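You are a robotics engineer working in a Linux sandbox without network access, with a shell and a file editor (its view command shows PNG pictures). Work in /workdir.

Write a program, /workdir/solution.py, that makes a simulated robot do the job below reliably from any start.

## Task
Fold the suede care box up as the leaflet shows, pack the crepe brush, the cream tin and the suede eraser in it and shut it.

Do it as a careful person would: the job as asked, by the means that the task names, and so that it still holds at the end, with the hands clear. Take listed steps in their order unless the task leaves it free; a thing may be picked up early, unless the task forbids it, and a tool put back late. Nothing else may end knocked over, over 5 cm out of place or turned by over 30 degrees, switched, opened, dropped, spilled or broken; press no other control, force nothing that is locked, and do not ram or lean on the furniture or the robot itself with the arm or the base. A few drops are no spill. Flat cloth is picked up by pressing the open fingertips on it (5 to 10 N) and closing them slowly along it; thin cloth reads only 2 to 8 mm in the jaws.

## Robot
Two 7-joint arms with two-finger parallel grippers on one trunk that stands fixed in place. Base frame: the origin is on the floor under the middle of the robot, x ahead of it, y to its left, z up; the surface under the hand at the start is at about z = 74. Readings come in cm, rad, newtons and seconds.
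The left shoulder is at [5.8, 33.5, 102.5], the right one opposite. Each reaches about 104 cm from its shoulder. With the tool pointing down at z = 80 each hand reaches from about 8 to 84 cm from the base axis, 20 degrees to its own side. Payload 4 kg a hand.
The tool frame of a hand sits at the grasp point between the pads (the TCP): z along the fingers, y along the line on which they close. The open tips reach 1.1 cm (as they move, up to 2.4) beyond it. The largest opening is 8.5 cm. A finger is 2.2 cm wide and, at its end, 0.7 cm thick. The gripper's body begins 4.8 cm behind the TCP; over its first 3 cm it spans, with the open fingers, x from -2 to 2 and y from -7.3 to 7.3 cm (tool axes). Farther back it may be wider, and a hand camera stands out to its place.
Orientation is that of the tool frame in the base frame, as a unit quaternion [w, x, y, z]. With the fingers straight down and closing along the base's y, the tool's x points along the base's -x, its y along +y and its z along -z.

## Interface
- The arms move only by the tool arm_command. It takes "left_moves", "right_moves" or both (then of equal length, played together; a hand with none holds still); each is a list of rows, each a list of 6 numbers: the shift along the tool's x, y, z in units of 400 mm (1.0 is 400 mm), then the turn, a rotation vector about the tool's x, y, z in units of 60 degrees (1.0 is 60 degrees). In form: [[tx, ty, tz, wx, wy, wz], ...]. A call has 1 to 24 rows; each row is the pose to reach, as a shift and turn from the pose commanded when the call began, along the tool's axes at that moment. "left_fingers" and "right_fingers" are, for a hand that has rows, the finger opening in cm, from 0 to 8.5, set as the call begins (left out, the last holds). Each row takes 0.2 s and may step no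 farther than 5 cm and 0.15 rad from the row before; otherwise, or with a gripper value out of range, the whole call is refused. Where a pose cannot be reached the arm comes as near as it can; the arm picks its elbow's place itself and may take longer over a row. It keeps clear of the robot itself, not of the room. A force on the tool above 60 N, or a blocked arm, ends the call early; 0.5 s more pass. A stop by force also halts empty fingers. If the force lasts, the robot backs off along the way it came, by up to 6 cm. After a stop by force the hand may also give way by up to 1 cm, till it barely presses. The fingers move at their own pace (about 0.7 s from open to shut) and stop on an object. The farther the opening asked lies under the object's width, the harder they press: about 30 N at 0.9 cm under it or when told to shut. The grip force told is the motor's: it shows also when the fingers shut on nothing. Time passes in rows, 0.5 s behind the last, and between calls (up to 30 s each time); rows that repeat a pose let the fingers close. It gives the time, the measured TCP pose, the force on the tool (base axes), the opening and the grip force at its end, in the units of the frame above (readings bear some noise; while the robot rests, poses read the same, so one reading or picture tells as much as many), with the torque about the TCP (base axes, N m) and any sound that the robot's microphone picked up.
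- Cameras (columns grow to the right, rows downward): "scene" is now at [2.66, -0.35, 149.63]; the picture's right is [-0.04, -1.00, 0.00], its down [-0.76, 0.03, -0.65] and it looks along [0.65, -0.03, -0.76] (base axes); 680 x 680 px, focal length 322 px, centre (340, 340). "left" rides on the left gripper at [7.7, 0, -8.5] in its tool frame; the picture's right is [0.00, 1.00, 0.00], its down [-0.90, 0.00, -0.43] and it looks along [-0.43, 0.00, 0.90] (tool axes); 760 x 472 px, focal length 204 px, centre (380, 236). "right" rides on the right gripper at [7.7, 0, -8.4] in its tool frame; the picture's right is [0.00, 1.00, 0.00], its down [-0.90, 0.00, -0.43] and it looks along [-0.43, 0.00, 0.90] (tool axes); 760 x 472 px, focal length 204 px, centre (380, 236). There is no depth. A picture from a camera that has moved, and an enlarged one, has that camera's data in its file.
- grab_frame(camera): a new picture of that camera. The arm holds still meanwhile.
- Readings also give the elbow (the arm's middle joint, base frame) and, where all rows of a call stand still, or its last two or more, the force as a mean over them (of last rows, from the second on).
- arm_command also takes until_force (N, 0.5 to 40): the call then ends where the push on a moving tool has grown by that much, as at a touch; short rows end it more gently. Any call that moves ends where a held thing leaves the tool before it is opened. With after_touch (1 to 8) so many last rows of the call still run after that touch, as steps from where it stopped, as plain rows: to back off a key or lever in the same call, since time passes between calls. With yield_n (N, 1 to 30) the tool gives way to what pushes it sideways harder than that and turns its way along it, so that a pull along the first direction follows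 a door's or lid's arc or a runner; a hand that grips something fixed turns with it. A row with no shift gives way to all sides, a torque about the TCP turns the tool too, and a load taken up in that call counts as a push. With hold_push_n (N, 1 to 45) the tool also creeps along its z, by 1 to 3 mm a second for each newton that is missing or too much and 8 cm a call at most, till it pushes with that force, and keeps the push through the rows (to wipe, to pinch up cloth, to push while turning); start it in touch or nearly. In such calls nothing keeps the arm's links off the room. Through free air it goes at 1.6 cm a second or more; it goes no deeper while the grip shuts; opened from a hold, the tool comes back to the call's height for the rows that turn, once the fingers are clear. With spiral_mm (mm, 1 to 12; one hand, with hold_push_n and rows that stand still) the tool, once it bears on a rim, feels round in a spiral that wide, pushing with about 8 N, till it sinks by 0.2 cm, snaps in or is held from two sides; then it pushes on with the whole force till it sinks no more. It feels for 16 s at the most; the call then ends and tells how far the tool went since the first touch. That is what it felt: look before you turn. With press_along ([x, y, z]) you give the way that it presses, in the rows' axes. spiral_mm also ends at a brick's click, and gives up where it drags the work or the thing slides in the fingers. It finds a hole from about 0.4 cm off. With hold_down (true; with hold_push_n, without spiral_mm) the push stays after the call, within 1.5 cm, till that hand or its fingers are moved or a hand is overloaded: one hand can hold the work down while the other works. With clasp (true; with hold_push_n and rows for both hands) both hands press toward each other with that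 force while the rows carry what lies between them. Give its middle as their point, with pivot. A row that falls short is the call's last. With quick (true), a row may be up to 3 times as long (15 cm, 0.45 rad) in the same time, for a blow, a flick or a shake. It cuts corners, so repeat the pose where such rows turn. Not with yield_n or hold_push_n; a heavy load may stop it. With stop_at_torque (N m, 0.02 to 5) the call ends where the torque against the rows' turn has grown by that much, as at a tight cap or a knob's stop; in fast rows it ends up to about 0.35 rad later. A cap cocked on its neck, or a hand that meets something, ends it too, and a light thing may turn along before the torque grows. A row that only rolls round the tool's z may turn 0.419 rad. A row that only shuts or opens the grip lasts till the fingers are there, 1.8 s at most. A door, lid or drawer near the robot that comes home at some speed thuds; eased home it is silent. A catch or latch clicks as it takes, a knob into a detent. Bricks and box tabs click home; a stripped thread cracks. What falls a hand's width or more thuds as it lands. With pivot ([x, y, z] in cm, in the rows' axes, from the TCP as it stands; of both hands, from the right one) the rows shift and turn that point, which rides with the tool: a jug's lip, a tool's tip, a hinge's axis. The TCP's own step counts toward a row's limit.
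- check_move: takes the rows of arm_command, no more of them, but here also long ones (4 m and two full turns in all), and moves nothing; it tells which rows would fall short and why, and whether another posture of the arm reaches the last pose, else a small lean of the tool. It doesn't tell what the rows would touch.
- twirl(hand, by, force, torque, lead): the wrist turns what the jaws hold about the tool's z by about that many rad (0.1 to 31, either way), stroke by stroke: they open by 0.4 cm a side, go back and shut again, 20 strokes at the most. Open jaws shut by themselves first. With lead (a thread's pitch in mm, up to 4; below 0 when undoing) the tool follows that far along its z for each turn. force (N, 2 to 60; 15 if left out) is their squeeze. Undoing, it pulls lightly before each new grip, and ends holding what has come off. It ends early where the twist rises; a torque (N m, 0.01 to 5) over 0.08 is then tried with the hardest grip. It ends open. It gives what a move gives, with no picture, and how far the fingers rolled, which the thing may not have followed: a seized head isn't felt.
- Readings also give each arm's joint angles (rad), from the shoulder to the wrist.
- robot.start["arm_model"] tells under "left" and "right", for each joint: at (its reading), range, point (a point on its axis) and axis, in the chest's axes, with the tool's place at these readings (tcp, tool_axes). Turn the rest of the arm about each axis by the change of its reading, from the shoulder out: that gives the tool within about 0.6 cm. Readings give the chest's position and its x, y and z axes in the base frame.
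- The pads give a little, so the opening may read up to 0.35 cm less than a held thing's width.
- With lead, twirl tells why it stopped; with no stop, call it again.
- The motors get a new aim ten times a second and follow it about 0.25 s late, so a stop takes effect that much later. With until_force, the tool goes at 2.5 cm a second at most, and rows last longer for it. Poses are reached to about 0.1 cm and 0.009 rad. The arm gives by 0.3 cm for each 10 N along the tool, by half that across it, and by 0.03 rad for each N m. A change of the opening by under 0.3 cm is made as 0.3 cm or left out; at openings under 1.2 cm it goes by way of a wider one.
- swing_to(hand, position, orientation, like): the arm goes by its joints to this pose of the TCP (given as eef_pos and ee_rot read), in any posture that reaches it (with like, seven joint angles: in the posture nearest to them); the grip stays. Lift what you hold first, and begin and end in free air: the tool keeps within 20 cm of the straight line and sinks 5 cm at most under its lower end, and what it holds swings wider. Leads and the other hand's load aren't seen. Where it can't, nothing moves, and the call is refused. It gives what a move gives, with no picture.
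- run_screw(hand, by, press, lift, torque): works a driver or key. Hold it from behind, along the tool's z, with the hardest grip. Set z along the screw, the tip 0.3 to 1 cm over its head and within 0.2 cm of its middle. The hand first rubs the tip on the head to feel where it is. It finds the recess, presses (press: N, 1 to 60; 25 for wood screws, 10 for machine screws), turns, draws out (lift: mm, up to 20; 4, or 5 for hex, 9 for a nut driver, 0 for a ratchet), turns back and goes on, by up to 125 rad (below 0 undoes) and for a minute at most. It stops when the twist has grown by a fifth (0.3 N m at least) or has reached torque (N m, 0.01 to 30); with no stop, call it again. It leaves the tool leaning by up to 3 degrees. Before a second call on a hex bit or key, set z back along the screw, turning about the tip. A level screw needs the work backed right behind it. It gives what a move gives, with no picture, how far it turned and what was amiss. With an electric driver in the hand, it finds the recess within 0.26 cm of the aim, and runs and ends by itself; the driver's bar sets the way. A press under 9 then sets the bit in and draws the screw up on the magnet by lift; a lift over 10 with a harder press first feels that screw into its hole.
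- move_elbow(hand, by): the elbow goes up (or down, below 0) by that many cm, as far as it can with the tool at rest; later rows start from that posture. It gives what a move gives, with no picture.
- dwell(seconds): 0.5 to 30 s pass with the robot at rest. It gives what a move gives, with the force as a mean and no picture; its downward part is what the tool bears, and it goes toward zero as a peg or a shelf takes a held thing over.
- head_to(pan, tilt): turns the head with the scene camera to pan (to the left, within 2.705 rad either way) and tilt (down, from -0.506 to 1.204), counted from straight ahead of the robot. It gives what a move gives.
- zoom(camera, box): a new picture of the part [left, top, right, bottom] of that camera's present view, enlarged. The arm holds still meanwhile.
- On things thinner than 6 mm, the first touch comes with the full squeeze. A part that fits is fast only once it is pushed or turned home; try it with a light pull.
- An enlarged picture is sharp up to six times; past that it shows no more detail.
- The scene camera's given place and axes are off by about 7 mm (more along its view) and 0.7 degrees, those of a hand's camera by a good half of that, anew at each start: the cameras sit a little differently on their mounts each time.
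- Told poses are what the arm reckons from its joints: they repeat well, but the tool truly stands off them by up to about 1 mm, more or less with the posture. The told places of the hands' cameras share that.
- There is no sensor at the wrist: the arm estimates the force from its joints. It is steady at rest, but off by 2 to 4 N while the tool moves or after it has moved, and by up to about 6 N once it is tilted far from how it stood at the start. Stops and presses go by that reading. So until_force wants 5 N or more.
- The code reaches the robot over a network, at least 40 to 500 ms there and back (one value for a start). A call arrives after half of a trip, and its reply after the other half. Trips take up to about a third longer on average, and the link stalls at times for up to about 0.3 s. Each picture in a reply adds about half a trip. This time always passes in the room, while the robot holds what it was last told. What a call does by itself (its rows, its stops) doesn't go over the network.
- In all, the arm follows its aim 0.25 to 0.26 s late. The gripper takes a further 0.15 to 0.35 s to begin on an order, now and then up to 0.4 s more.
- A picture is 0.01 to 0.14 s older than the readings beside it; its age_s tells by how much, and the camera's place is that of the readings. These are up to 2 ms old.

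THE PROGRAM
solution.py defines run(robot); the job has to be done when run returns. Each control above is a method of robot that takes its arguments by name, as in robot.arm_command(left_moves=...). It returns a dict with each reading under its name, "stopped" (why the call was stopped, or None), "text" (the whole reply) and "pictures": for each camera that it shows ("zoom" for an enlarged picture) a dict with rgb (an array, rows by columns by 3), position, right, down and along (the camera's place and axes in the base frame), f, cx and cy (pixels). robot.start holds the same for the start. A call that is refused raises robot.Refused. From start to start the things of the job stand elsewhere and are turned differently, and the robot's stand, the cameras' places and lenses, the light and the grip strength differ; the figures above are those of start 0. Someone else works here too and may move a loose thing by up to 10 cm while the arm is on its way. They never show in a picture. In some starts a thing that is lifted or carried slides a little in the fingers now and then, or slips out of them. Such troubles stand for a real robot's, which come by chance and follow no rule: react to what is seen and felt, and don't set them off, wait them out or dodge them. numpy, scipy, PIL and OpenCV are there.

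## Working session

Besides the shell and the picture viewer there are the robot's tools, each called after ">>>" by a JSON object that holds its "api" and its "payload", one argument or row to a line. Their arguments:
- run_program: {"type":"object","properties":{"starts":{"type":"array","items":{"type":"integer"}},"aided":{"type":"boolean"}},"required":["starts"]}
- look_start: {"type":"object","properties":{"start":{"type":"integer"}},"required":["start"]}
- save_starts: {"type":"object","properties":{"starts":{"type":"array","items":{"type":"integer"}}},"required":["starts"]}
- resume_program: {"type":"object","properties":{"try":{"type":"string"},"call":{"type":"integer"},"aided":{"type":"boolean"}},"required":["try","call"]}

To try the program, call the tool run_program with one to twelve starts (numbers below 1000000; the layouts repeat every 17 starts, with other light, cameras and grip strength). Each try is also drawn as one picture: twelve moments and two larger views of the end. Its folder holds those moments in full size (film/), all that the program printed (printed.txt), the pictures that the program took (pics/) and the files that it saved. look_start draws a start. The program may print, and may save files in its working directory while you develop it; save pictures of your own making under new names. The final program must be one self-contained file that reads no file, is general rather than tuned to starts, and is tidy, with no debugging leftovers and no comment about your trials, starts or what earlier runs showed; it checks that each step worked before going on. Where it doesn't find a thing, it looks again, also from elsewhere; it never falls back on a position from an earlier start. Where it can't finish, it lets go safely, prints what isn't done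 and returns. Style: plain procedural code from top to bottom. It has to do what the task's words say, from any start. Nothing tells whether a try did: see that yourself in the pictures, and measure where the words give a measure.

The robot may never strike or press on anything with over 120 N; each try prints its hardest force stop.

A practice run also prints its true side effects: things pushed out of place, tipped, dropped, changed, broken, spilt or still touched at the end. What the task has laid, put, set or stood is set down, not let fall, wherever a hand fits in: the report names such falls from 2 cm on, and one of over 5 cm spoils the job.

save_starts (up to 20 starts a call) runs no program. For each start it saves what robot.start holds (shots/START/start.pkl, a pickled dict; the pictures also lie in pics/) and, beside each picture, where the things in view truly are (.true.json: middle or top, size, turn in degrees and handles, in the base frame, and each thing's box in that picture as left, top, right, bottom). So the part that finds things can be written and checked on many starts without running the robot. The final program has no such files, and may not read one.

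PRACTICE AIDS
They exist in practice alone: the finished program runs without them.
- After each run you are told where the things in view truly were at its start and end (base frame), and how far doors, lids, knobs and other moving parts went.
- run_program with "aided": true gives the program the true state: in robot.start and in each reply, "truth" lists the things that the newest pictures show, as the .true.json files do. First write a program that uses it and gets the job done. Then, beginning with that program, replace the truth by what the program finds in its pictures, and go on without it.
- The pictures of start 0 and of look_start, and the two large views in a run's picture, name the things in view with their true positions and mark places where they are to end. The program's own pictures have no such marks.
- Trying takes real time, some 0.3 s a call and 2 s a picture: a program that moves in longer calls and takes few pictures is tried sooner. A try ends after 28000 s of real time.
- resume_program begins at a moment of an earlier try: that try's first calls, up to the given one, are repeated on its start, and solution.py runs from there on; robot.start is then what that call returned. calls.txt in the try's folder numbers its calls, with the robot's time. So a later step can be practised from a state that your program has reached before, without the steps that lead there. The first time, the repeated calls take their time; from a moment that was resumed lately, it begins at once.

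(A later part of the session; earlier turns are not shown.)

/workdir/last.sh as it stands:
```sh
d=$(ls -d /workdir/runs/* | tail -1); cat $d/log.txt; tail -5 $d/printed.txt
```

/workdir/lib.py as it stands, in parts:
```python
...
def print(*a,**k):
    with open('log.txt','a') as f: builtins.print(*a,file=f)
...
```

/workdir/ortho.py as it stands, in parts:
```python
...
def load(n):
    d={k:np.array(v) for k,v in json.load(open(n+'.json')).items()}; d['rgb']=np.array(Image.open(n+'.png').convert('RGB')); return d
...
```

>>> {"api": "resume_program", "payload": {
  "try": "017_start2",
  "call": 53,
  "aided": true
}}

```text
start 2: the program ran to its end; ended at 285 s after 27 calls; force stops 0; side effects: care box is still touched; picture: runs/019_start2/film.png
truly, at the start (base frame, cm): suede care box middle [63.0, -13.6, 74.1], turned -178.0 degrees; crepe brush middle [66.3, 24.7, 75.3], turned -1.0 degrees; suede care box inside top [63.0, -13.8, 74.3], turned -178.0 degrees; cream tin middle [63.1, 11.5, 75.1], turned 102.0 degrees; suede eraser middle [53.3, 9.9, 74.9], turned 9.0 degrees; suede care box right back ear middle [52.1, -24.1, 74.1], turned to 0.0 degrees (shut 90.0, open 0.0); suede care box right side middle [51.8, -14.0, 74.1], turned to -0.0 degrees (shut 90.0, open 0.0); suede care box right lid wing middle [53.4, -34.2, 74.1], turned to 0.0 degrees (shut 90.0, open 0.0); suede care box back wall middle [63.3, -23.9, 74.1], turned to -0.0 degrees (shut 90.0, open 0.0); suede care box right front ear middle [51.5, -3.7, 74.1], turned to -0.0 degrees (shut 90.0, open 0.0); suede care box lid middle [63.6, -33.6, 74.1], turned to 0.0 degrees (shut 90.0, open 0.0); suede care box front wall middle [62.7, -3.4, 74.1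], turned to -0.0 degrees (shut 90.0, open 0.0); suede care box wall top middle [62.6, -0.5, 74.1], turned to -0.0 degrees (shut 90.0, open 0.0); suede care box left back ear middle [74.5, -23.5, 74.1], turned to 0.0 degrees (shut 90.0, open 0.0); suede care box lid flap middle [63.8, -42.8, 74.1], turned to 0.0 degrees (shut 90.0, open 0.0); suede care box left side middle [74.2, -13.3, 74.1], turned to -0.0 degrees (shut 90.0, open 0.0)
truly, at the end (base frame, cm): suede care box middle [63.4, -13.7, 74.1], turned -178.0 degrees; crepe brush middle [66.3, 24.7, 75.3], turned -1.0 degrees; suede care box inside top [63.4, -13.9, 74.3], turned -178.0 degrees; cream tin middle [63.1, 11.5, 75.1], turned 102.0 degrees; suede eraser middle [53.3, 9.9, 74.9], turned 9.0 degrees; suede care box right side middle [54.4, -14.0, 76.7], turned to 83.3 degrees (shut 90.0, open 0.0); suede care box right back ear middle [54.8, -24.2, 76.7], turned to -0.7 degrees (shut 90.0, open 0.0); suede care box left side middle [74.6, -13.3, 74.2], turned to 0.0 degrees (shut 90.0, open 0.0); suede care box front wall middle [63.0, -3.5, 74.2], turned to 0.0 degrees (shut 90.0, open 0.0); suede care box back wall middle [63.7, -24.0, 74.1], turned to 0.0 degrees (shut 90.0, open 0.0); suede care box left front ear middle [74.2, -3.1, 74.2], turned to 0.0 degrees (shut 90.0, open 0.0); suede care box left back ear middle [74.9, -23.5, 74.2], turned to 0.0 degrees (shut 90.0, open 0.0); suede care box wall top middle [62.9, -0.6, 74.2], turned to -0.0 degrees (shut 90.0, open 0.0); suede care box right front ear middle [54.0, -3.8, 76.7], turned to -0.7 degrees (shut 90.0, open 0.0); suede care box inner wall middle [62.8, 2.2, 74.2], turned to -0.0 degrees (shut 90.0, open 0.0); suede care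 box right lid wing middle [53.9, -34.3, 74.2], turned to 0.0 degrees (shut 90.0, open 0.0)
truly, parts that move: suede care box right back ear turns from 90 (shut) to 0 (open) degrees: 0 at the start, -10.6 to 0 on the way, -0.7 at the end; suede care box right side turns from 90 (shut) to 0 (open) degrees: -0 at the start, -0 to 139.7 on the way, 83.3 at the end; suede care box right lid wing turns from 90 (shut) to 0 (open) degrees: 0 at the start, 0 to 0 on the way, 0 at the end; suede care box back wall turns from 90 (shut) to 0 (open) degrees: -0 at the start, -0 to -0 on the way, 0 at the end; suede care box right front ear turns from 90 (shut) to 0 (open) degrees: -0 at the start, -10.7 to -0 on the way, -0.7 at the end; suede care box lid turns from 90 (shut) to 0 (open) degrees: 0 at the start, 0 to 0 on the way, -0 at the end; suede care box front wall turns from 90 (shut) to 0 (open) degrees: -0 at the start, -0 to -0 on the way, 0 at the end; suede care box wall top turns from 90 (shut) to 0 (open) degrees: -0 at the start, -0 to -0 on the way, -0 at the end
```

```bash
cd /workdir && sh last.sh
```

```text
[56] 50: Sn=53.5 | box [0.  0.  0.1] -178.0 t0 | r [-12.75  -4.11   3.01] F[-5. -2.  2.] o0.0
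90 86.9 [-2. -1.  4.]
30 42.0 [ 0. -0.  1.]
90 89.7 [-5. -2.  2.]
 dwell 90.0 [-4.6 -2.1  1.5]
30 52.1 [ 1. -1.  1.]
 dwell 52.1 [ 0.7 -1.1  0.7]
120 120.4 [-3. -3.  2.]
45 60.4 [ 1. -2.  0.]
120 120.3 [-2. -1.  3.]
45 63.1 [ 2. -0.  2.]
120 121.0 [-3. -3.  4.]
45 65.2 [ 2. -2.  2.]
142 138.2 [-7. -3.  7.]
55 71.2 [ 1. -2. -1.]
142 138.2 [-8. -1.  6.]
 dwell 139.7 [-6.  -1.4  5.2]
142 139.7 [-5. -2.  5.]
 dwell 139.6 [-5.1 -1.6  5.1]
55 83.3 [ 2. -1. -0.]
 dwell 83.3 [ 1.5 -1.5 -0.6]
142 137.9 [-7. -1.  6.]
55 83.3 [-0. -2.  0.]
142 138.0 [-5. -1.  5.]
55 83.3 [ 0. -2.  2.]
```

```bash
cd /workdir && ls && cat lib.py && cat prim.py && cat last.sh sheet.py
```

```text
last.sh
lib.py
ortho.py
pics
prim.py
runs
sheet.py
shots
solution.py
start0
v
import numpy as np, json, pickle
from scipy.spatial.transform import Rotation as Rot, Slerp
from PIL import Image

def quat_R(q): return Rot.from_quat([q[1],q[2],q[3],q[0]]).as_matrix()
def R_quat(R):
    q=Rot.from_matrix(R).as_quat(); return [q[3],q[0],q[1],q[2]]
def save(p,name):
    Image.fromarray(np.asarray(p['rgb']).astype(np.uint8)).save(name+'.png')
    json.dump({k:(np.asarray(v).tolist()) for k,v in p.items() if k!='rgb'},open(name+'.json','w'))

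class S: pass
def init(robot):
    S.robot=robot; S.r=robot.start
    S.cmd={h:(np.array(S.r[h+'_eef_pos'],float),quat_R(S.r[h+'_ee_rot'])) for h in('left','right')}
def meas(h): return np.array(S.r[h+'_eef_pos'],float),quat_R(S.r[h+'_ee_rot'])
def unit(v):
    v=np.array(v,float); return v/np.linalg.norm(v)
def frame(z,y=None,x=None):
    z=unit(z)
    if y is not None:
        y=np.array(y,float); y=unit(y-z*(y@z)); x=np.cross(y,z)
    else:
        x=np.array(x,float); x=unit(x-z*(x@z)); y=np.cross(z,x)
    return np.column_stack([x,y,z])
def go(left=None,right=None,step=4.0,turn=0.14,lf=None,rf=None,hold=0,**kw):
    ways={h:(w if isinstance(w,list) else [w]) for h,w in(('left',left),('right',right)) if w is not None}
    n=max(len(w) for w in ways.values())
    dense={h:[] for h in ways}; prev={h:S.cmd[h] for h in ways}
    for i in range(n):
        nxt={h:w[min(i,len(w)-1)] for h,w in ways.items()}
        k=1
        for h in ways:
            k=max(k,np.ceil(np.linalg.norm(np.array(nxt[h][0])-prev[h][0])/step),np.ceil(Rot.from_matrix(prev[h][1].T@nxt[h][1]).magnitude()/turn))
        for h in ways:
            rv=Rot.from_matrix(prev[h][1].T@nxt[h][1]).as_rotvec()
            for j in range(1,int(k)+1):
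                dense[h].append((prev[h][0]+(np.array(nxt[h][0])-prev[h][0])*j/k,prev[h][1]@Rot.from_rotvec(rv*j/k).as_matrix()))
            prev[h]=dense[h][-1]
    for h in ways: dense[h]+=[dense[h][-1]]*hold
    N=len(next(iter(dense.values())))
    for a in range(0,N,24):
        args=dict(kw)
        for h in ways:
            p0,R0=S.cmd[h]
            args[h+'_moves']=[list(R0.T@(p-p0)/40)+list(Rot.from_matrix(R0.T@R).as_rotvec()/(np.pi/3)) for p,R in dense[h][a:a+24]]
        if a==0:
            if lf is not None: args['left_fingers']=lf
            if rf is not None: args['right_fingers']=rf
        S.r=S.robot.arm_command(**args)
        for h in ways: S.cmd[h]=dense[h][a:a+24][-1]
        if S.r['stopped'] or 'out of reach' in S.r['text']:
            for h in (('left','right') if 'now the measured' in S.r['text'] else ways): S.cmd[h]=meas(h)
            return False
    return True

SHORT={'right side':'Sn','left side':'Sf','right front ear':'FEn','left front ear':'FEf','right back ear':'BEn','left back ear':'BEf','front wall':'FW','wall top':'WT','inner wall':'IW','back wall':'BW','lid':'Lid','lid flap':'Flap','right lid wing':'Wn','left lid wing':'Wf'}
def truth(): return {t['name'].replace('suede care box ',''):t for t in S.r.get('truth',[])}
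def box_from_truth():
    T=truth(); b=T['suede care box']; a=np.radians(b['yaw']-180)
    if 'lid' in T and 'front wall' in T:
        d=np.array(T['front wall']['centre'])-T['lid']['centre']; a=np.arctan2(-d[0],d[1])
    S.o=np.array([*b['centre'][:2],74.0]); S.B=Rot.from_euler('z',a).as_matrix()
def st(tag="",hands=("left","right")):
    T=truth(); s=f"[{S.n}] {tag}: "+' '.join(f"{v}={T[k]['now']:.1f}" for k,v in SHORT.items() if k in T and abs(T[k]['now'])>0.6)
    if 'suede care box' in T:
        b=T['suede care box']; s+=f" | box {(S.B.T@(b['centre']-S.o)).round(1)} {b['yaw']} t{b['tilt']}"
    for h in hands:
        p,R=meas(h); s+=f" | {h[0]} {(S.B.T@(p+R[:,2]*TIP-S.o)).round(2)} F{(S.B.T@S.r[h+'_contact_force']).round(0)} o{S.r[h+'_opening']:.1f}"
    print(s)
TIP=2.4
def ori(az,lu=0,lv=0):
    "camera side toward azimuth az (deg, box frame); the hand leans by lu toward +u, lv toward +v"
    R=frame([0,0,-1],x=[np.cos(np.radians(az)),np.sin(np.radians(az)),0])
    return Rot.from_euler('y',lu,degrees=True).as_matrix()@Rot.from_euler('x',-lv,degrees=True).as_matrix()@R
def P(u,v,z,R,pt=(0,0,TIP)):
    Rb=S.B@R
    return S.o+S.B@np.array([u,v,z],float)-Rb@np.array(pt,float),Rb
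def snap(name,c=(0,0,2),half=22):
    p=S.scene; d=S.o+S.B@np.array(c,float)-p['position']; z=d@p['along']
    x=p['cx']+p['f']*(d@p['right'])/z; y=p['cy']+p['f']*(d@p['down'])/z; w=half*p['f']/z
    S.r=S.robot.zoom(camera='scene',box=[int(x-w),int(y-w),int(x+w),int(y+w)]); save(S.r['pictures']['zoom'],'s%03d_'%S.n+name)
def hsnap(h,name):
    S.r=S.robot.grab_frame(camera=h); save(S.r['pictures'][h],'s%03d_'%S.n+name)
class Count:
    def __init__(s,r): s.r=r; s.start=r.start; s.Refused=r.Refused
    def __getattr__(s,k):
        f=getattr(s.r,k)
        def g(**kw):
            S.n+=1; r=f(**kw)
            for l in r['text'].split('\n'):
                if l and not l.startswith(('clock','left_','right_','chest','head pan','left joints allow','right joints allow')) and k not in('zoom','grab_frame'): print(f'   <{S.n}>',l[:300])
            return r
        return g
def dev(robot,n=0):
    np.set_printoptions(suppress=True,linewidth=200)
    S.n=n; init(Count(robot))
    S.r=S.robot.grab_frame(camera='scene'); S.scene=S.r['pictures']['scene']
    box_from_truth()
def swing(h,pose,like=None):
    kw={} if like is None else {'like':like}
    S.r=S.robot.swing_to(hand=h,position=list(map(float,pose[0])),orientation=list(map(float,R_quat(pose[1]))),**kw)
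    S.cmd[h]=pose
    print('swing',h,S.r[h+'_joint angles'],(meas(h)[0]-pose[0]).round(2),S.r['stopped'])
import builtins
def print(*a,**k):
    with open('log.txt','a') as f: builtins.print(*a,file=f)
def low_pt(R):
    "the lowest edge/corner of the shut fingertips"
    s=lambda a: 0 if abs(a)<0.02 else -np.sign(a)
    return (1.1*s(R[2,0]),0.7*s(R[2,1]),TIP)
def shift(h,d): return S.cmd[h][0]+S.B@np.array(d,float),S.cmd[h][1]

def tip_len(o): return np.sqrt(5.715**2-(o/2-0.54)**2)-3.27
def rel(p): return S.B.T@(np.array(p)-S.o)
def at(h,pt):
    p,R=meas(h); return rel(p+R@np.array(pt,float))
def force(h): return S.B.T@np.array(S.r[h+'_contact_force'])
def mv(h,w,f=None,**kw): return go(**{h:w,h[0]+'f':f},**kw)
def hop(h,pose,z=8.5,f=None):
    "over the top to this pose"
    p,R=S.cmd[h]; top=S.o[2]+z+TIP
    mv(h,[(np.r_[p[:2],max(p[2],top)],R)])
    mv(h,[(np.r_[pose[0][:2],max(top,pose[0][2])],pose[1]),pose],f=f,step=3)
def relocate():
    T=truth(); b=T['suede care box']; a=np.radians(b['yaw']-180)
    if 'left side' in T and 'right side' in T:
        d=np.array(T['left side']['pivot'])-T['right side']['pivot']; a2=np.arctan2(d[1],d[0]); a=a2+0.5*np.angle(np.exp(1j*(a-a2)))
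    S.o=np.array([*b['centre'][:2],74.0]); S.B=Rot.from_euler('z',a).as_matrix()
def hold(h,u,v,n=20,lean=25,lu=0):
    R=ori(90,lu,lean) if h=='left' else ori(-90,lu,-lean)
    hop(h,P(u,v,1.2,R,low_pt(R)),f=0)
    f0=force(h)
    mv(h,P(u,v,-0.5,R,low_pt(R)),step=0.5)
    for i in range(4):
        f=force(h)-f0
        if abs(f[2]-n)<3 and np.hypot(f[0],f[1])<2.5: break
        mv(h,shift(h,[0.05*f[0],0.05*f[1],np.clip(0.06*(f[2]-n),-0.8,0.8)]),step=0.5)
    st('hold',[h])
def unhold(h):
    p,R=meas(h)
    mv(h,[(p+[0,0,0.1],S.cmd[h][1]),(p+[0,0,1.0],S.cmd[h][1])],step=0.5)
def raise_panel(h,hinge,out,r,az,to,op=4.5,lean=5,d=0.9,rho=None,log=False):
    hinge=np.array([*hinge,0.14]); out=np.array([*out,0.0]); up=np.array([0,0,1.])
    R=ori(az,lean*out[0],lean*out[1]); s=np.sign(R[:,1]@out); pt=(0,s*op/2,tip_len(op))
    W=lambda a,z: P(*(hinge+a*out)[:2],z,R,pt)
    hop(h,W(r+1.0,1.2),f=op)
    mv(h,[W(r+0.9,-0.06),W(r-d,-0.06)],step=0.4)
    e=(at(h,pt)-hinge)@out; st(f'edge {e-r:.2f} z {at(h,pt)[2]:.2f}',[h])
    hinge=hinge+out*(e+0.06-r)
    arc=[W((r-d)*np.cos(t),-0.03+(r-d)*np.sin(t)) for t in np.radians(np.arange(5,61,5))]
    for i in range(0,12,2 if log else 12):
        mv(h,arc[i:i+(2 if log else 12)],step=0.5); st(f'arc {at(h,pt).round(2)}',[h])
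    rho=rho or r-1.3
    def E(t,q): return W(q*np.cos(t)+0.14*np.sin(t),0.14+q*np.sin(t)-0.14*np.cos(t))
    if to>60:
        mv(h,[E(np.radians(a),np.interp(a,[60,85],[r-d-0.1,rho])) for a in np.linspace(65,to,8)],step=0.8); st(f'to {to}',[h])
    return E
def ear(h,su,sv,to,z=3.4,rho=4.3,lean=10):
    R=ori(90,0,lean) if h=='left' else ori(-90,0,-lean)
    hinge=np.array([8.65*su,7.32*sv])
    def W(a,gap=0):
        t=np.radians(a); d=np.array([-su*np.sin(t),sv*np.cos(t)]); n=np.array([su*np.cos(t),sv*np.sin(t)])
        w=0.14+0.75*abs(n[0])+1.1*abs(n[1])+gap
        return P(*(hinge+d*rho+n*w),z,R)
    hop(h,W(-20),f=0)
    mv(h,[W(a) for a in np.linspace(-10,to,14)],step=1.5); st(f'ear {to}',[h])
    mv(h,[W(a) for a in np.linspace(to,to-35,4)],step=1.5); st('let go',[h])
def rz(a): return Rot.from_euler('z',a,degrees=True).as_matrix()
d=$(ls -d /workdir/runs/* | tail -1); cat $d/log.txt; tail -5 $d/printed.txt
import sys,glob,os
from PIL import Image,ImageDraw
runs=sorted(glob.glob('runs/*'))
d=runs[-1] if len(sys.argv)<2 or sys.argv[1]=='-' else [r for r in runs if os.path.basename(r).startswith(sys.argv[1])][0]
pat=sys.argv[2] if len(sys.argv)>2 else 's[0-9]*'
w=int(sys.argv[3]) if len(sys.argv)>3 else 400
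fs=sorted(sum([glob.glob(f'{d}/{p}.png') for p in pat.split(',')],[]))
nc=min(len(fs),max(1,1600//w)); nr=(len(fs)+nc-1)//nc
ims=[Image.open(f).convert('RGB') for f in fs]; h=max(i.height*w//i.width for i in ims)
W=Image.new('RGB',(nc*w,nr*h))
for i,(f,im) in enumerate(zip(fs,ims)):
    im=im.resize((w,im.height*w//im.width),Image.LANCZOS); ImageDraw.Draw(im).text((3,3),os.path.basename(f)[:-4],fill=(255,255,0)); W.paste(im,(i%nc*w,i//nc*h))
W.save('v/a.png'); print(d,len(fs))
```

View /workdir/start0/pics/000_scene.png

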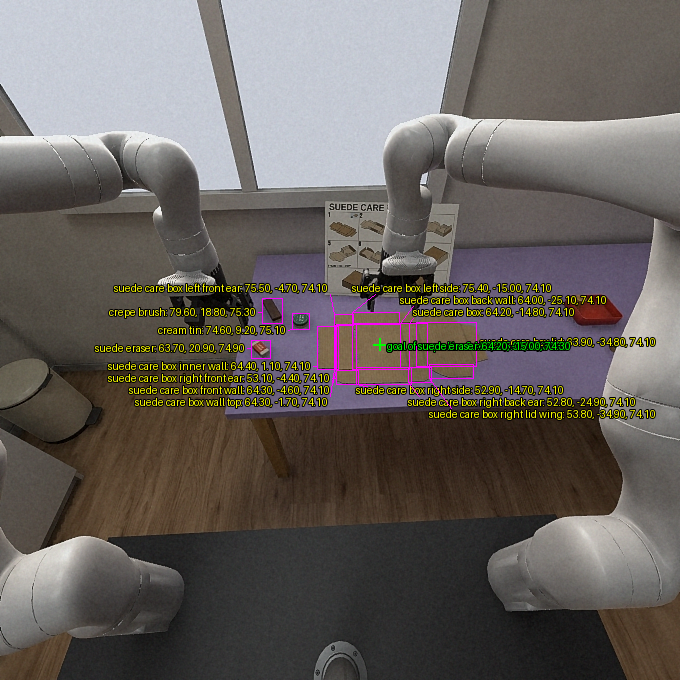

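```bash
cd /workdir && ls runs v pics && ls runs/001* runs/002* | head -50 && python3 -c "
import json
T=json.load(open('shots/2/pics/000_scene.true.json'))
T=T if isinstance(T,list) else T.get('things',T)
for t in T: print(t)
" | cut -c1-600
```

```text
pics:

runs:
002_start2
003_start2
004_start2
005_start2
006_start2
007_start2
008_start2
009_start2
010_start2
011_start2
012_start2
013_start2
014_start2
015_start2
016_start2
017_start2
018_start2
019_start2

v:
a.png
all.png
b.png
c.png
runs/002_start2:
blank.json
blank.png
calls.txt
film
film.png
leaf.json
leaf.png
pics
printed.txt
solution.py
{'name': 'suede care box', 'centre': [63.0, -13.6, 74.1], 'size': [17.3, 15.3, 0.3], 'yaw': -178.0, 'tilt': 0, 'foot_top_z': [74.0, 74.3], 'box': [366, 323, 411, 362]}
{'name': 'crepe brush', 'centre': [66.3, 24.7, 75.3], 'size': [10.0, 3.4, 2.6], 'yaw': -1.0, 'tilt': 0, 'foot_top_z': [74.0, 76.6], 'box': [278, 316, 292, 339]}
{'name': 'suede care box inside', 'top': [63.0, -13.8, 74.3], 'size': [14.6, 11.6], 'yaw': -178.0}
{'name': 'cream tin', 'centre': [63.1, 11.5, 75.1], 'size': [5.2, 5.2, 2.2], 'yaw': 102.0, 'tilt': 0, 'foot_top_z': [74.0, 76.2], 'box': [313, 329, 327, 343]}
{'name': 'suede eraser', 'centre': [53.3, 9.9, 74.9], 'size': [5.8, 2.7, 1.9], 'yaw': 9.0, 'tilt': 0, 'foot_top_z': [74.0, 75.9], 'box': [317, 350, 325, 367]}
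{'name': 'suede care box right back ear', 'centre': [52.1, -24.1, 74.1], 'handles': [[52.6, -26.3, 74.1]], 'moves': 'turns', 'axis': [-1.0, -0.03, 0.0], 'pivot': [51.9, -21.3, 74.1], 'now': 0.0, 'shut_open': [90.0, 0.0], 'box': [410, 362, 429, 374]}
{'name': 'suede care box right side', 'centre': [51.8, -14.0, 74.1], 'moves': 'turns', 'axis': [-0.03, 1.0, 0.0], 'pivot': [54.3, -13.9, 74.1], 'now': -0.0, 'shut_open': [90.0, 0.0], 'box': [368, 360, 412, 374]}
{'name': 'suede care box right lid wing', 'centre': [53.4, -34.2, 74.1], 'handles': [[51.9, -35.4, 74.1]], 'moves': 'turns', 'axis': [-0.03, 1.0, 0.0], 'pivot': [55.4, -33.8, 74.1], 'now': 0.0, 'shut_open': [90.0, 0.0], 'box': [427, 361, 465, 373]}
{'name': 'suede care box back wall', 'centre': [63.3, -23.9, 74.1], 'moves': 'turns', 'axis': [-1.0, -0.03, 0.0], 'pivot': [63.2, -21.3, 74.1], 'now': -0.0, 'shut_open': [90.0, 0.0], 'box': [405, 325, 426, 362]}
{'name': 'suede care box right front ear', 'centre': [51.5, -3.7, 74.1], 'handles': [[51.8, -1.4, 74.1]], 'moves': 'turns', 'axis': [1.0, 0.03, 0.0], 'pivot': [51.5, -6.7, 74.1], 'now': -0.0, 'shut_open': [90.0, 0.0], 'box': [351, 360, 369, 372]}
{'name': 'suede care box lid', 'centre': [63.6, -33.6, 74.1], 'moves': 'turns', 'axis': [-1.0, -0.03, 0.0], 'pivot': [63.4, -26.4, 74.1], 'now': 0.0, 'shut_open': [90.0, 0.0], 'box': [419, 326, 467, 363]}
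{'name': 'suede care box front wall', 'centre': [62.7, -3.4, 74.1], 'moves': 'turns', 'axis': [1.0, 0.03, 0.0], 'pivot': [62.7, -6.0, 74.1], 'now': -0.0, 'shut_open': [90.0, 0.0], 'box': [352, 323, 367, 361]}
{'name': 'suede care box wall top', 'centre': [62.6, -0.5, 74.1], 'moves': 'turns', 'axis': [1.0, 0.03, 0.0], 'pivot': [62.6, -0.9, 74.1], 'now': -0.0, 'shut_open': [90.0, 0.0], 'box': [351, 324, 353, 359]}
{'name': 'suede care box left back ear', 'centre': [74.5, -23.5, 74.1], 'handles': [[73.5, -25.7, 74.1]], 'moves': 'turns', 'axis': [-1.0, -0.03, 0.0], 'pivot': [74.5, -20.6, 74.1], 'now': 0.0, 'shut_open': [90.0, 0.0], 'box': [403, 316, 415, 325]}
{'name': 'suede care box lid flap', 'centre': [63.8, -42.8, 74.1], 'handles': [[63.9, -44.2, 74.1]], 'moves': 'turns', 'axis': [-1.0, -0.03, 0.0], 'pivot': [63.8, -40.7, 74.1], 'now': 0.0, 'shut_open': [90.0, 0.0], 'box': [456, 328, 478, 361]}
{'name': 'suede care box left side', 'centre': [74.2, -13.3, 74.1], 'moves': 'turns', 'axis': [0.03, -1.0, 0.0], 'pivot': [71.6, -13.4, 74.1], 'now': -0.0, 'shut_open': [90.0, 0.0], 'box': [366, 314, 404, 325]}ls: cannot access 'runs/001*': No such file or directory
```

View /workdir/runs/002_start2/leaf.png

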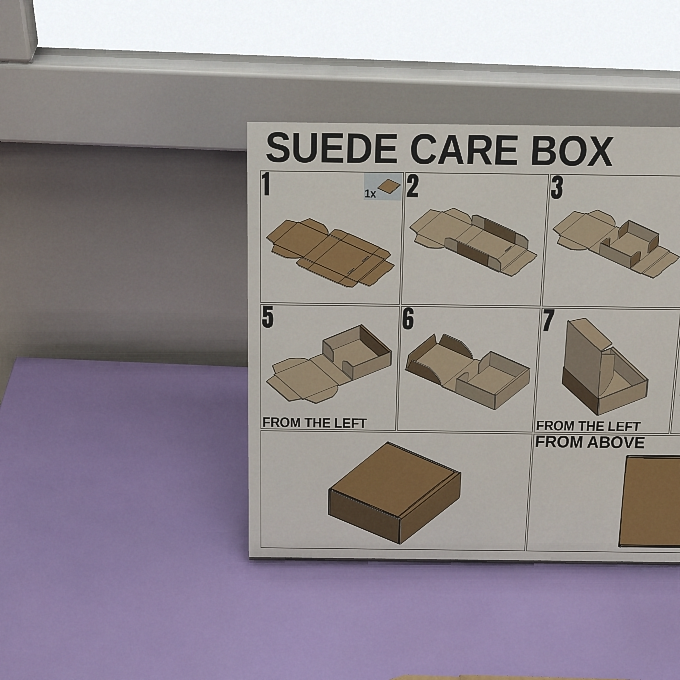

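View /workdir/runs/002_start2/blank.png

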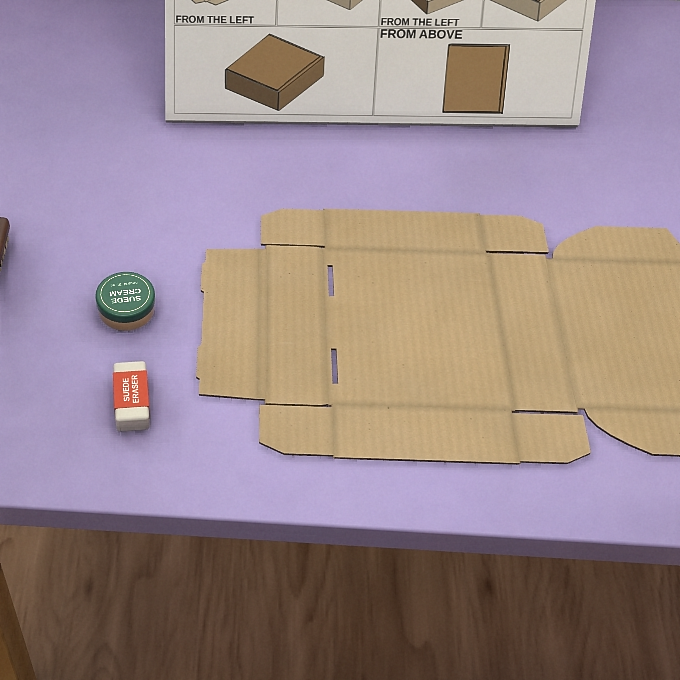

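View /workdir/v/all.png

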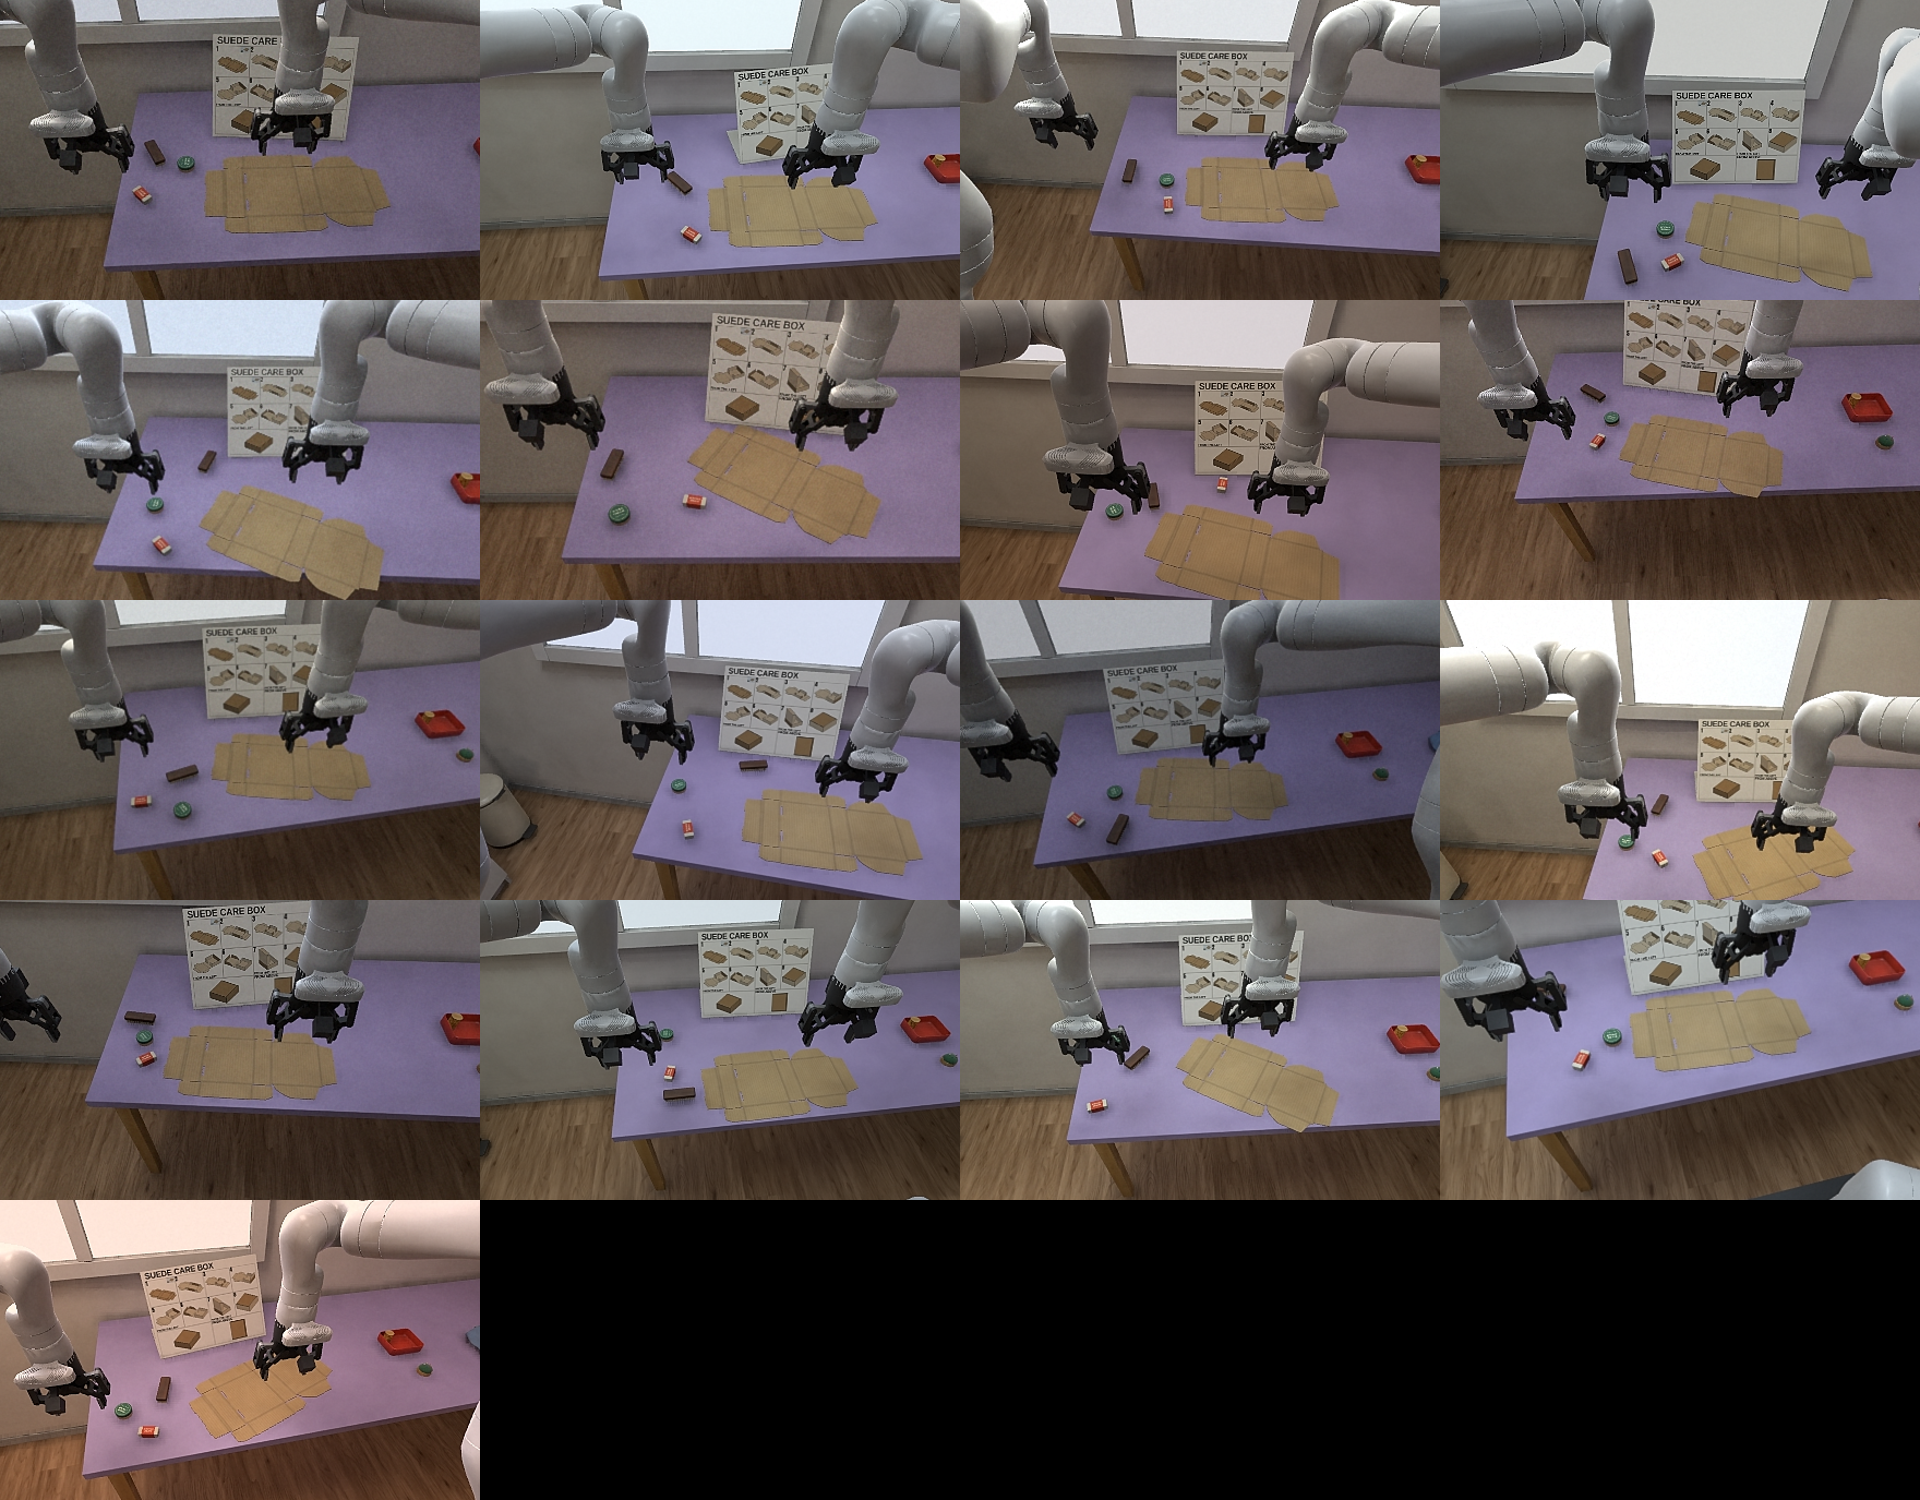

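```bash
cd /workdir && for r in 017 019; do echo "== $r"; sed -n '/^def rz/,$p' runs/${r}_start2/solution.py; done; cat runs/017_start2/log.txt | cut -c1-200 | tail -40
```

```text
== 017
def rz(a): return Rot.from_euler('z',a,degrees=True).as_matrix()
def run(robot):
    dev(robot,4)
    h='right'
    # tip shape: touch the table with the tool leaning
    for op,lu,lv in ((0,0,0),(0,-15,0),(0,-30,0),(0,0,-15),(0,0,-30),(0,-20,-20)):
        R=ori(-90,lu,lv); hop(h,P(-17,-20,1.5,R,low_pt(R)),z=2,f=op)
        mv(h,P(-17,-20,-0.5,R,low_pt(R)),step=0.4); z1=at(h,(0,0,TIP))[2]; f1=force(h)[2]
        mv(h,P(-17,-20,-1.0,R,low_pt(R)),step=0.4); print(op,lu,lv,'%.3f %.0f  %.3f %.0f'%(z1,f1,at(h,(0,0,TIP))[2],force(h)[2]),meas(h)[1][2].round(3))
    hop(h,P(-16,0,3,ori(0)),z=3)
    hold('left',4,0.3,32,lean=25)
    r=5.12; d=1.3; pt=(1.1,0,TIP)
    W=lambda a,z,t=0: P(-8.65-a,0,z,ori(0),pt)
    hop(h,W(r+1.0,1.2),z=3,f=0)
    mv(h,[W(r+0.9,-0.06),W(r,-0.06),W(r-d,0.05)],step=0.4)
    for c in [0,4,8,12,16,20,24,28,32,40,50]:
        t=np.radians(c); mv(h,W((r-d)*np.cos(t),0.05+(r-d)*np.sin(t)+min(3*t,0.4),t),step=0.6,hold=2); e=at(h,pt); t=np.radians(truth()['right side']['now'])
        a=rel(truth()['right side']['pivot'])[0]-e[0]; z=e[2]-0.14; f=force(h)
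        print('  ',c,truth()['right side']['now'],'rad %.2f perp %.2f'%(a*np.cos(t)+z*np.sin(t),-a*np.sin(t)+z*np.cos(t)),'N %.1f T %.1f'%(-f[0]*np.cos(t)+f[2]*np.sin(t),-f[0]*np.sin(t)-f[2]*np.cos(t)))
        if c>12 and t<0.03: break
    mv(h,shift(h,[-4,0,0.5]),step=1); st('release',[])
== 019
def rz(a): return Rot.from_euler('z',a,degrees=True).as_matrix()
def run(robot):
    dev(robot,53)
    h='right'; pt=(1.1,0,TIP); R=ori(0,-8,-15); pt=(1.1,0.3,TIP)
    def E(a,q=3.7):
        t=np.radians(a); return P(-8.65-(q*np.cos(t)+0.14*np.sin(t)),-4.5,0.14+q*np.sin(t)-0.14*np.cos(t),R,pt)
    mv(h,[E(20,7),E(6,6)],step=1); mv(h,[E(8,5),E(15,4.7),E(30,4.4),E(50,4.0)],step=0.5); st('50',[h])
    a0=50
    for a,w in ((90,0),(30,0),(90,30),(30,30),(120,0),(45,0),(120,0),(45,0),(120,0),(45,0),(142,0),(55,0),(142,30),(142,30),(55,30),(142,0),(55,0),(142,0),(55,0)):
        mv(h,[E(b,np.interp(b,[50,90],[4.8,3.7])) for b in np.linspace(a0,a,6)],step=1.5); print(a,truth()['right side']['now'],force(h).round(0)); a0=a
        if w: S.r=S.robot.dwell(seconds=w); print(' dwell',truth()['right side']['now'],(S.B.T@S.r['right_mean force']).round(1))
0 0 0 -0.020 10  -0.020 20 [ 0.001 -0.001 -1.   ]
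0 -15 0 0.084 11  0.085 23 [ 0.003 -0.263 -0.965]
0 -30 0 0.206 10  0.194 21 [-0.    -0.509 -0.861]
0 0 -15 0.279 12  0.268 23 [-0.252  0.003 -0.968]
0 0 -30 0.567 12  0.565 24 [-0.495 -0.001 -0.869]
0 -20 -20 0.489 11  0.479 22 [-0.313 -0.347 -0.884]
[38] hold:  | box [-0.  -0.1  0.1] -178.0 t0 | l [ 4.08 -0.63  0.7 ] F[ 1.  0. 30.] o0.0
   0 -0.0 rad 5.14 perp -0.15 N 16.0 T -5.5
   4 2.4 rad 5.11 perp -0.15 N 14.8 T -0.1
   8 7.7 rad 5.08 perp -0.16 N 13.8 T 1.7
   12 10.1 rad 5.07 perp -0.15 N 14.6 T 1.6
   16 12.9 rad 5.07 perp -0.15 N 13.8 T 3.1
   20 16.5 rad 5.02 perp -0.15 N 13.7 T 3.2
   24 20.0 rad 5.02 perp -0.13 N 13.2 T 3.7
   28 23.0 rad 5.04 perp -0.14 N 12.0 T 5.3
   32 27.1 rad 5.03 perp -0.13 N 12.9 T 3.8
   40 34.8 rad 5.01 perp -0.10 N 15.9 T 5.1
   50 44.9 rad 5.00 perp -0.11 N 17.0 T 2.6
[53] release: Sn=18.3 | box [ 0.4 -0.1  0.1] -178.0 t0
```

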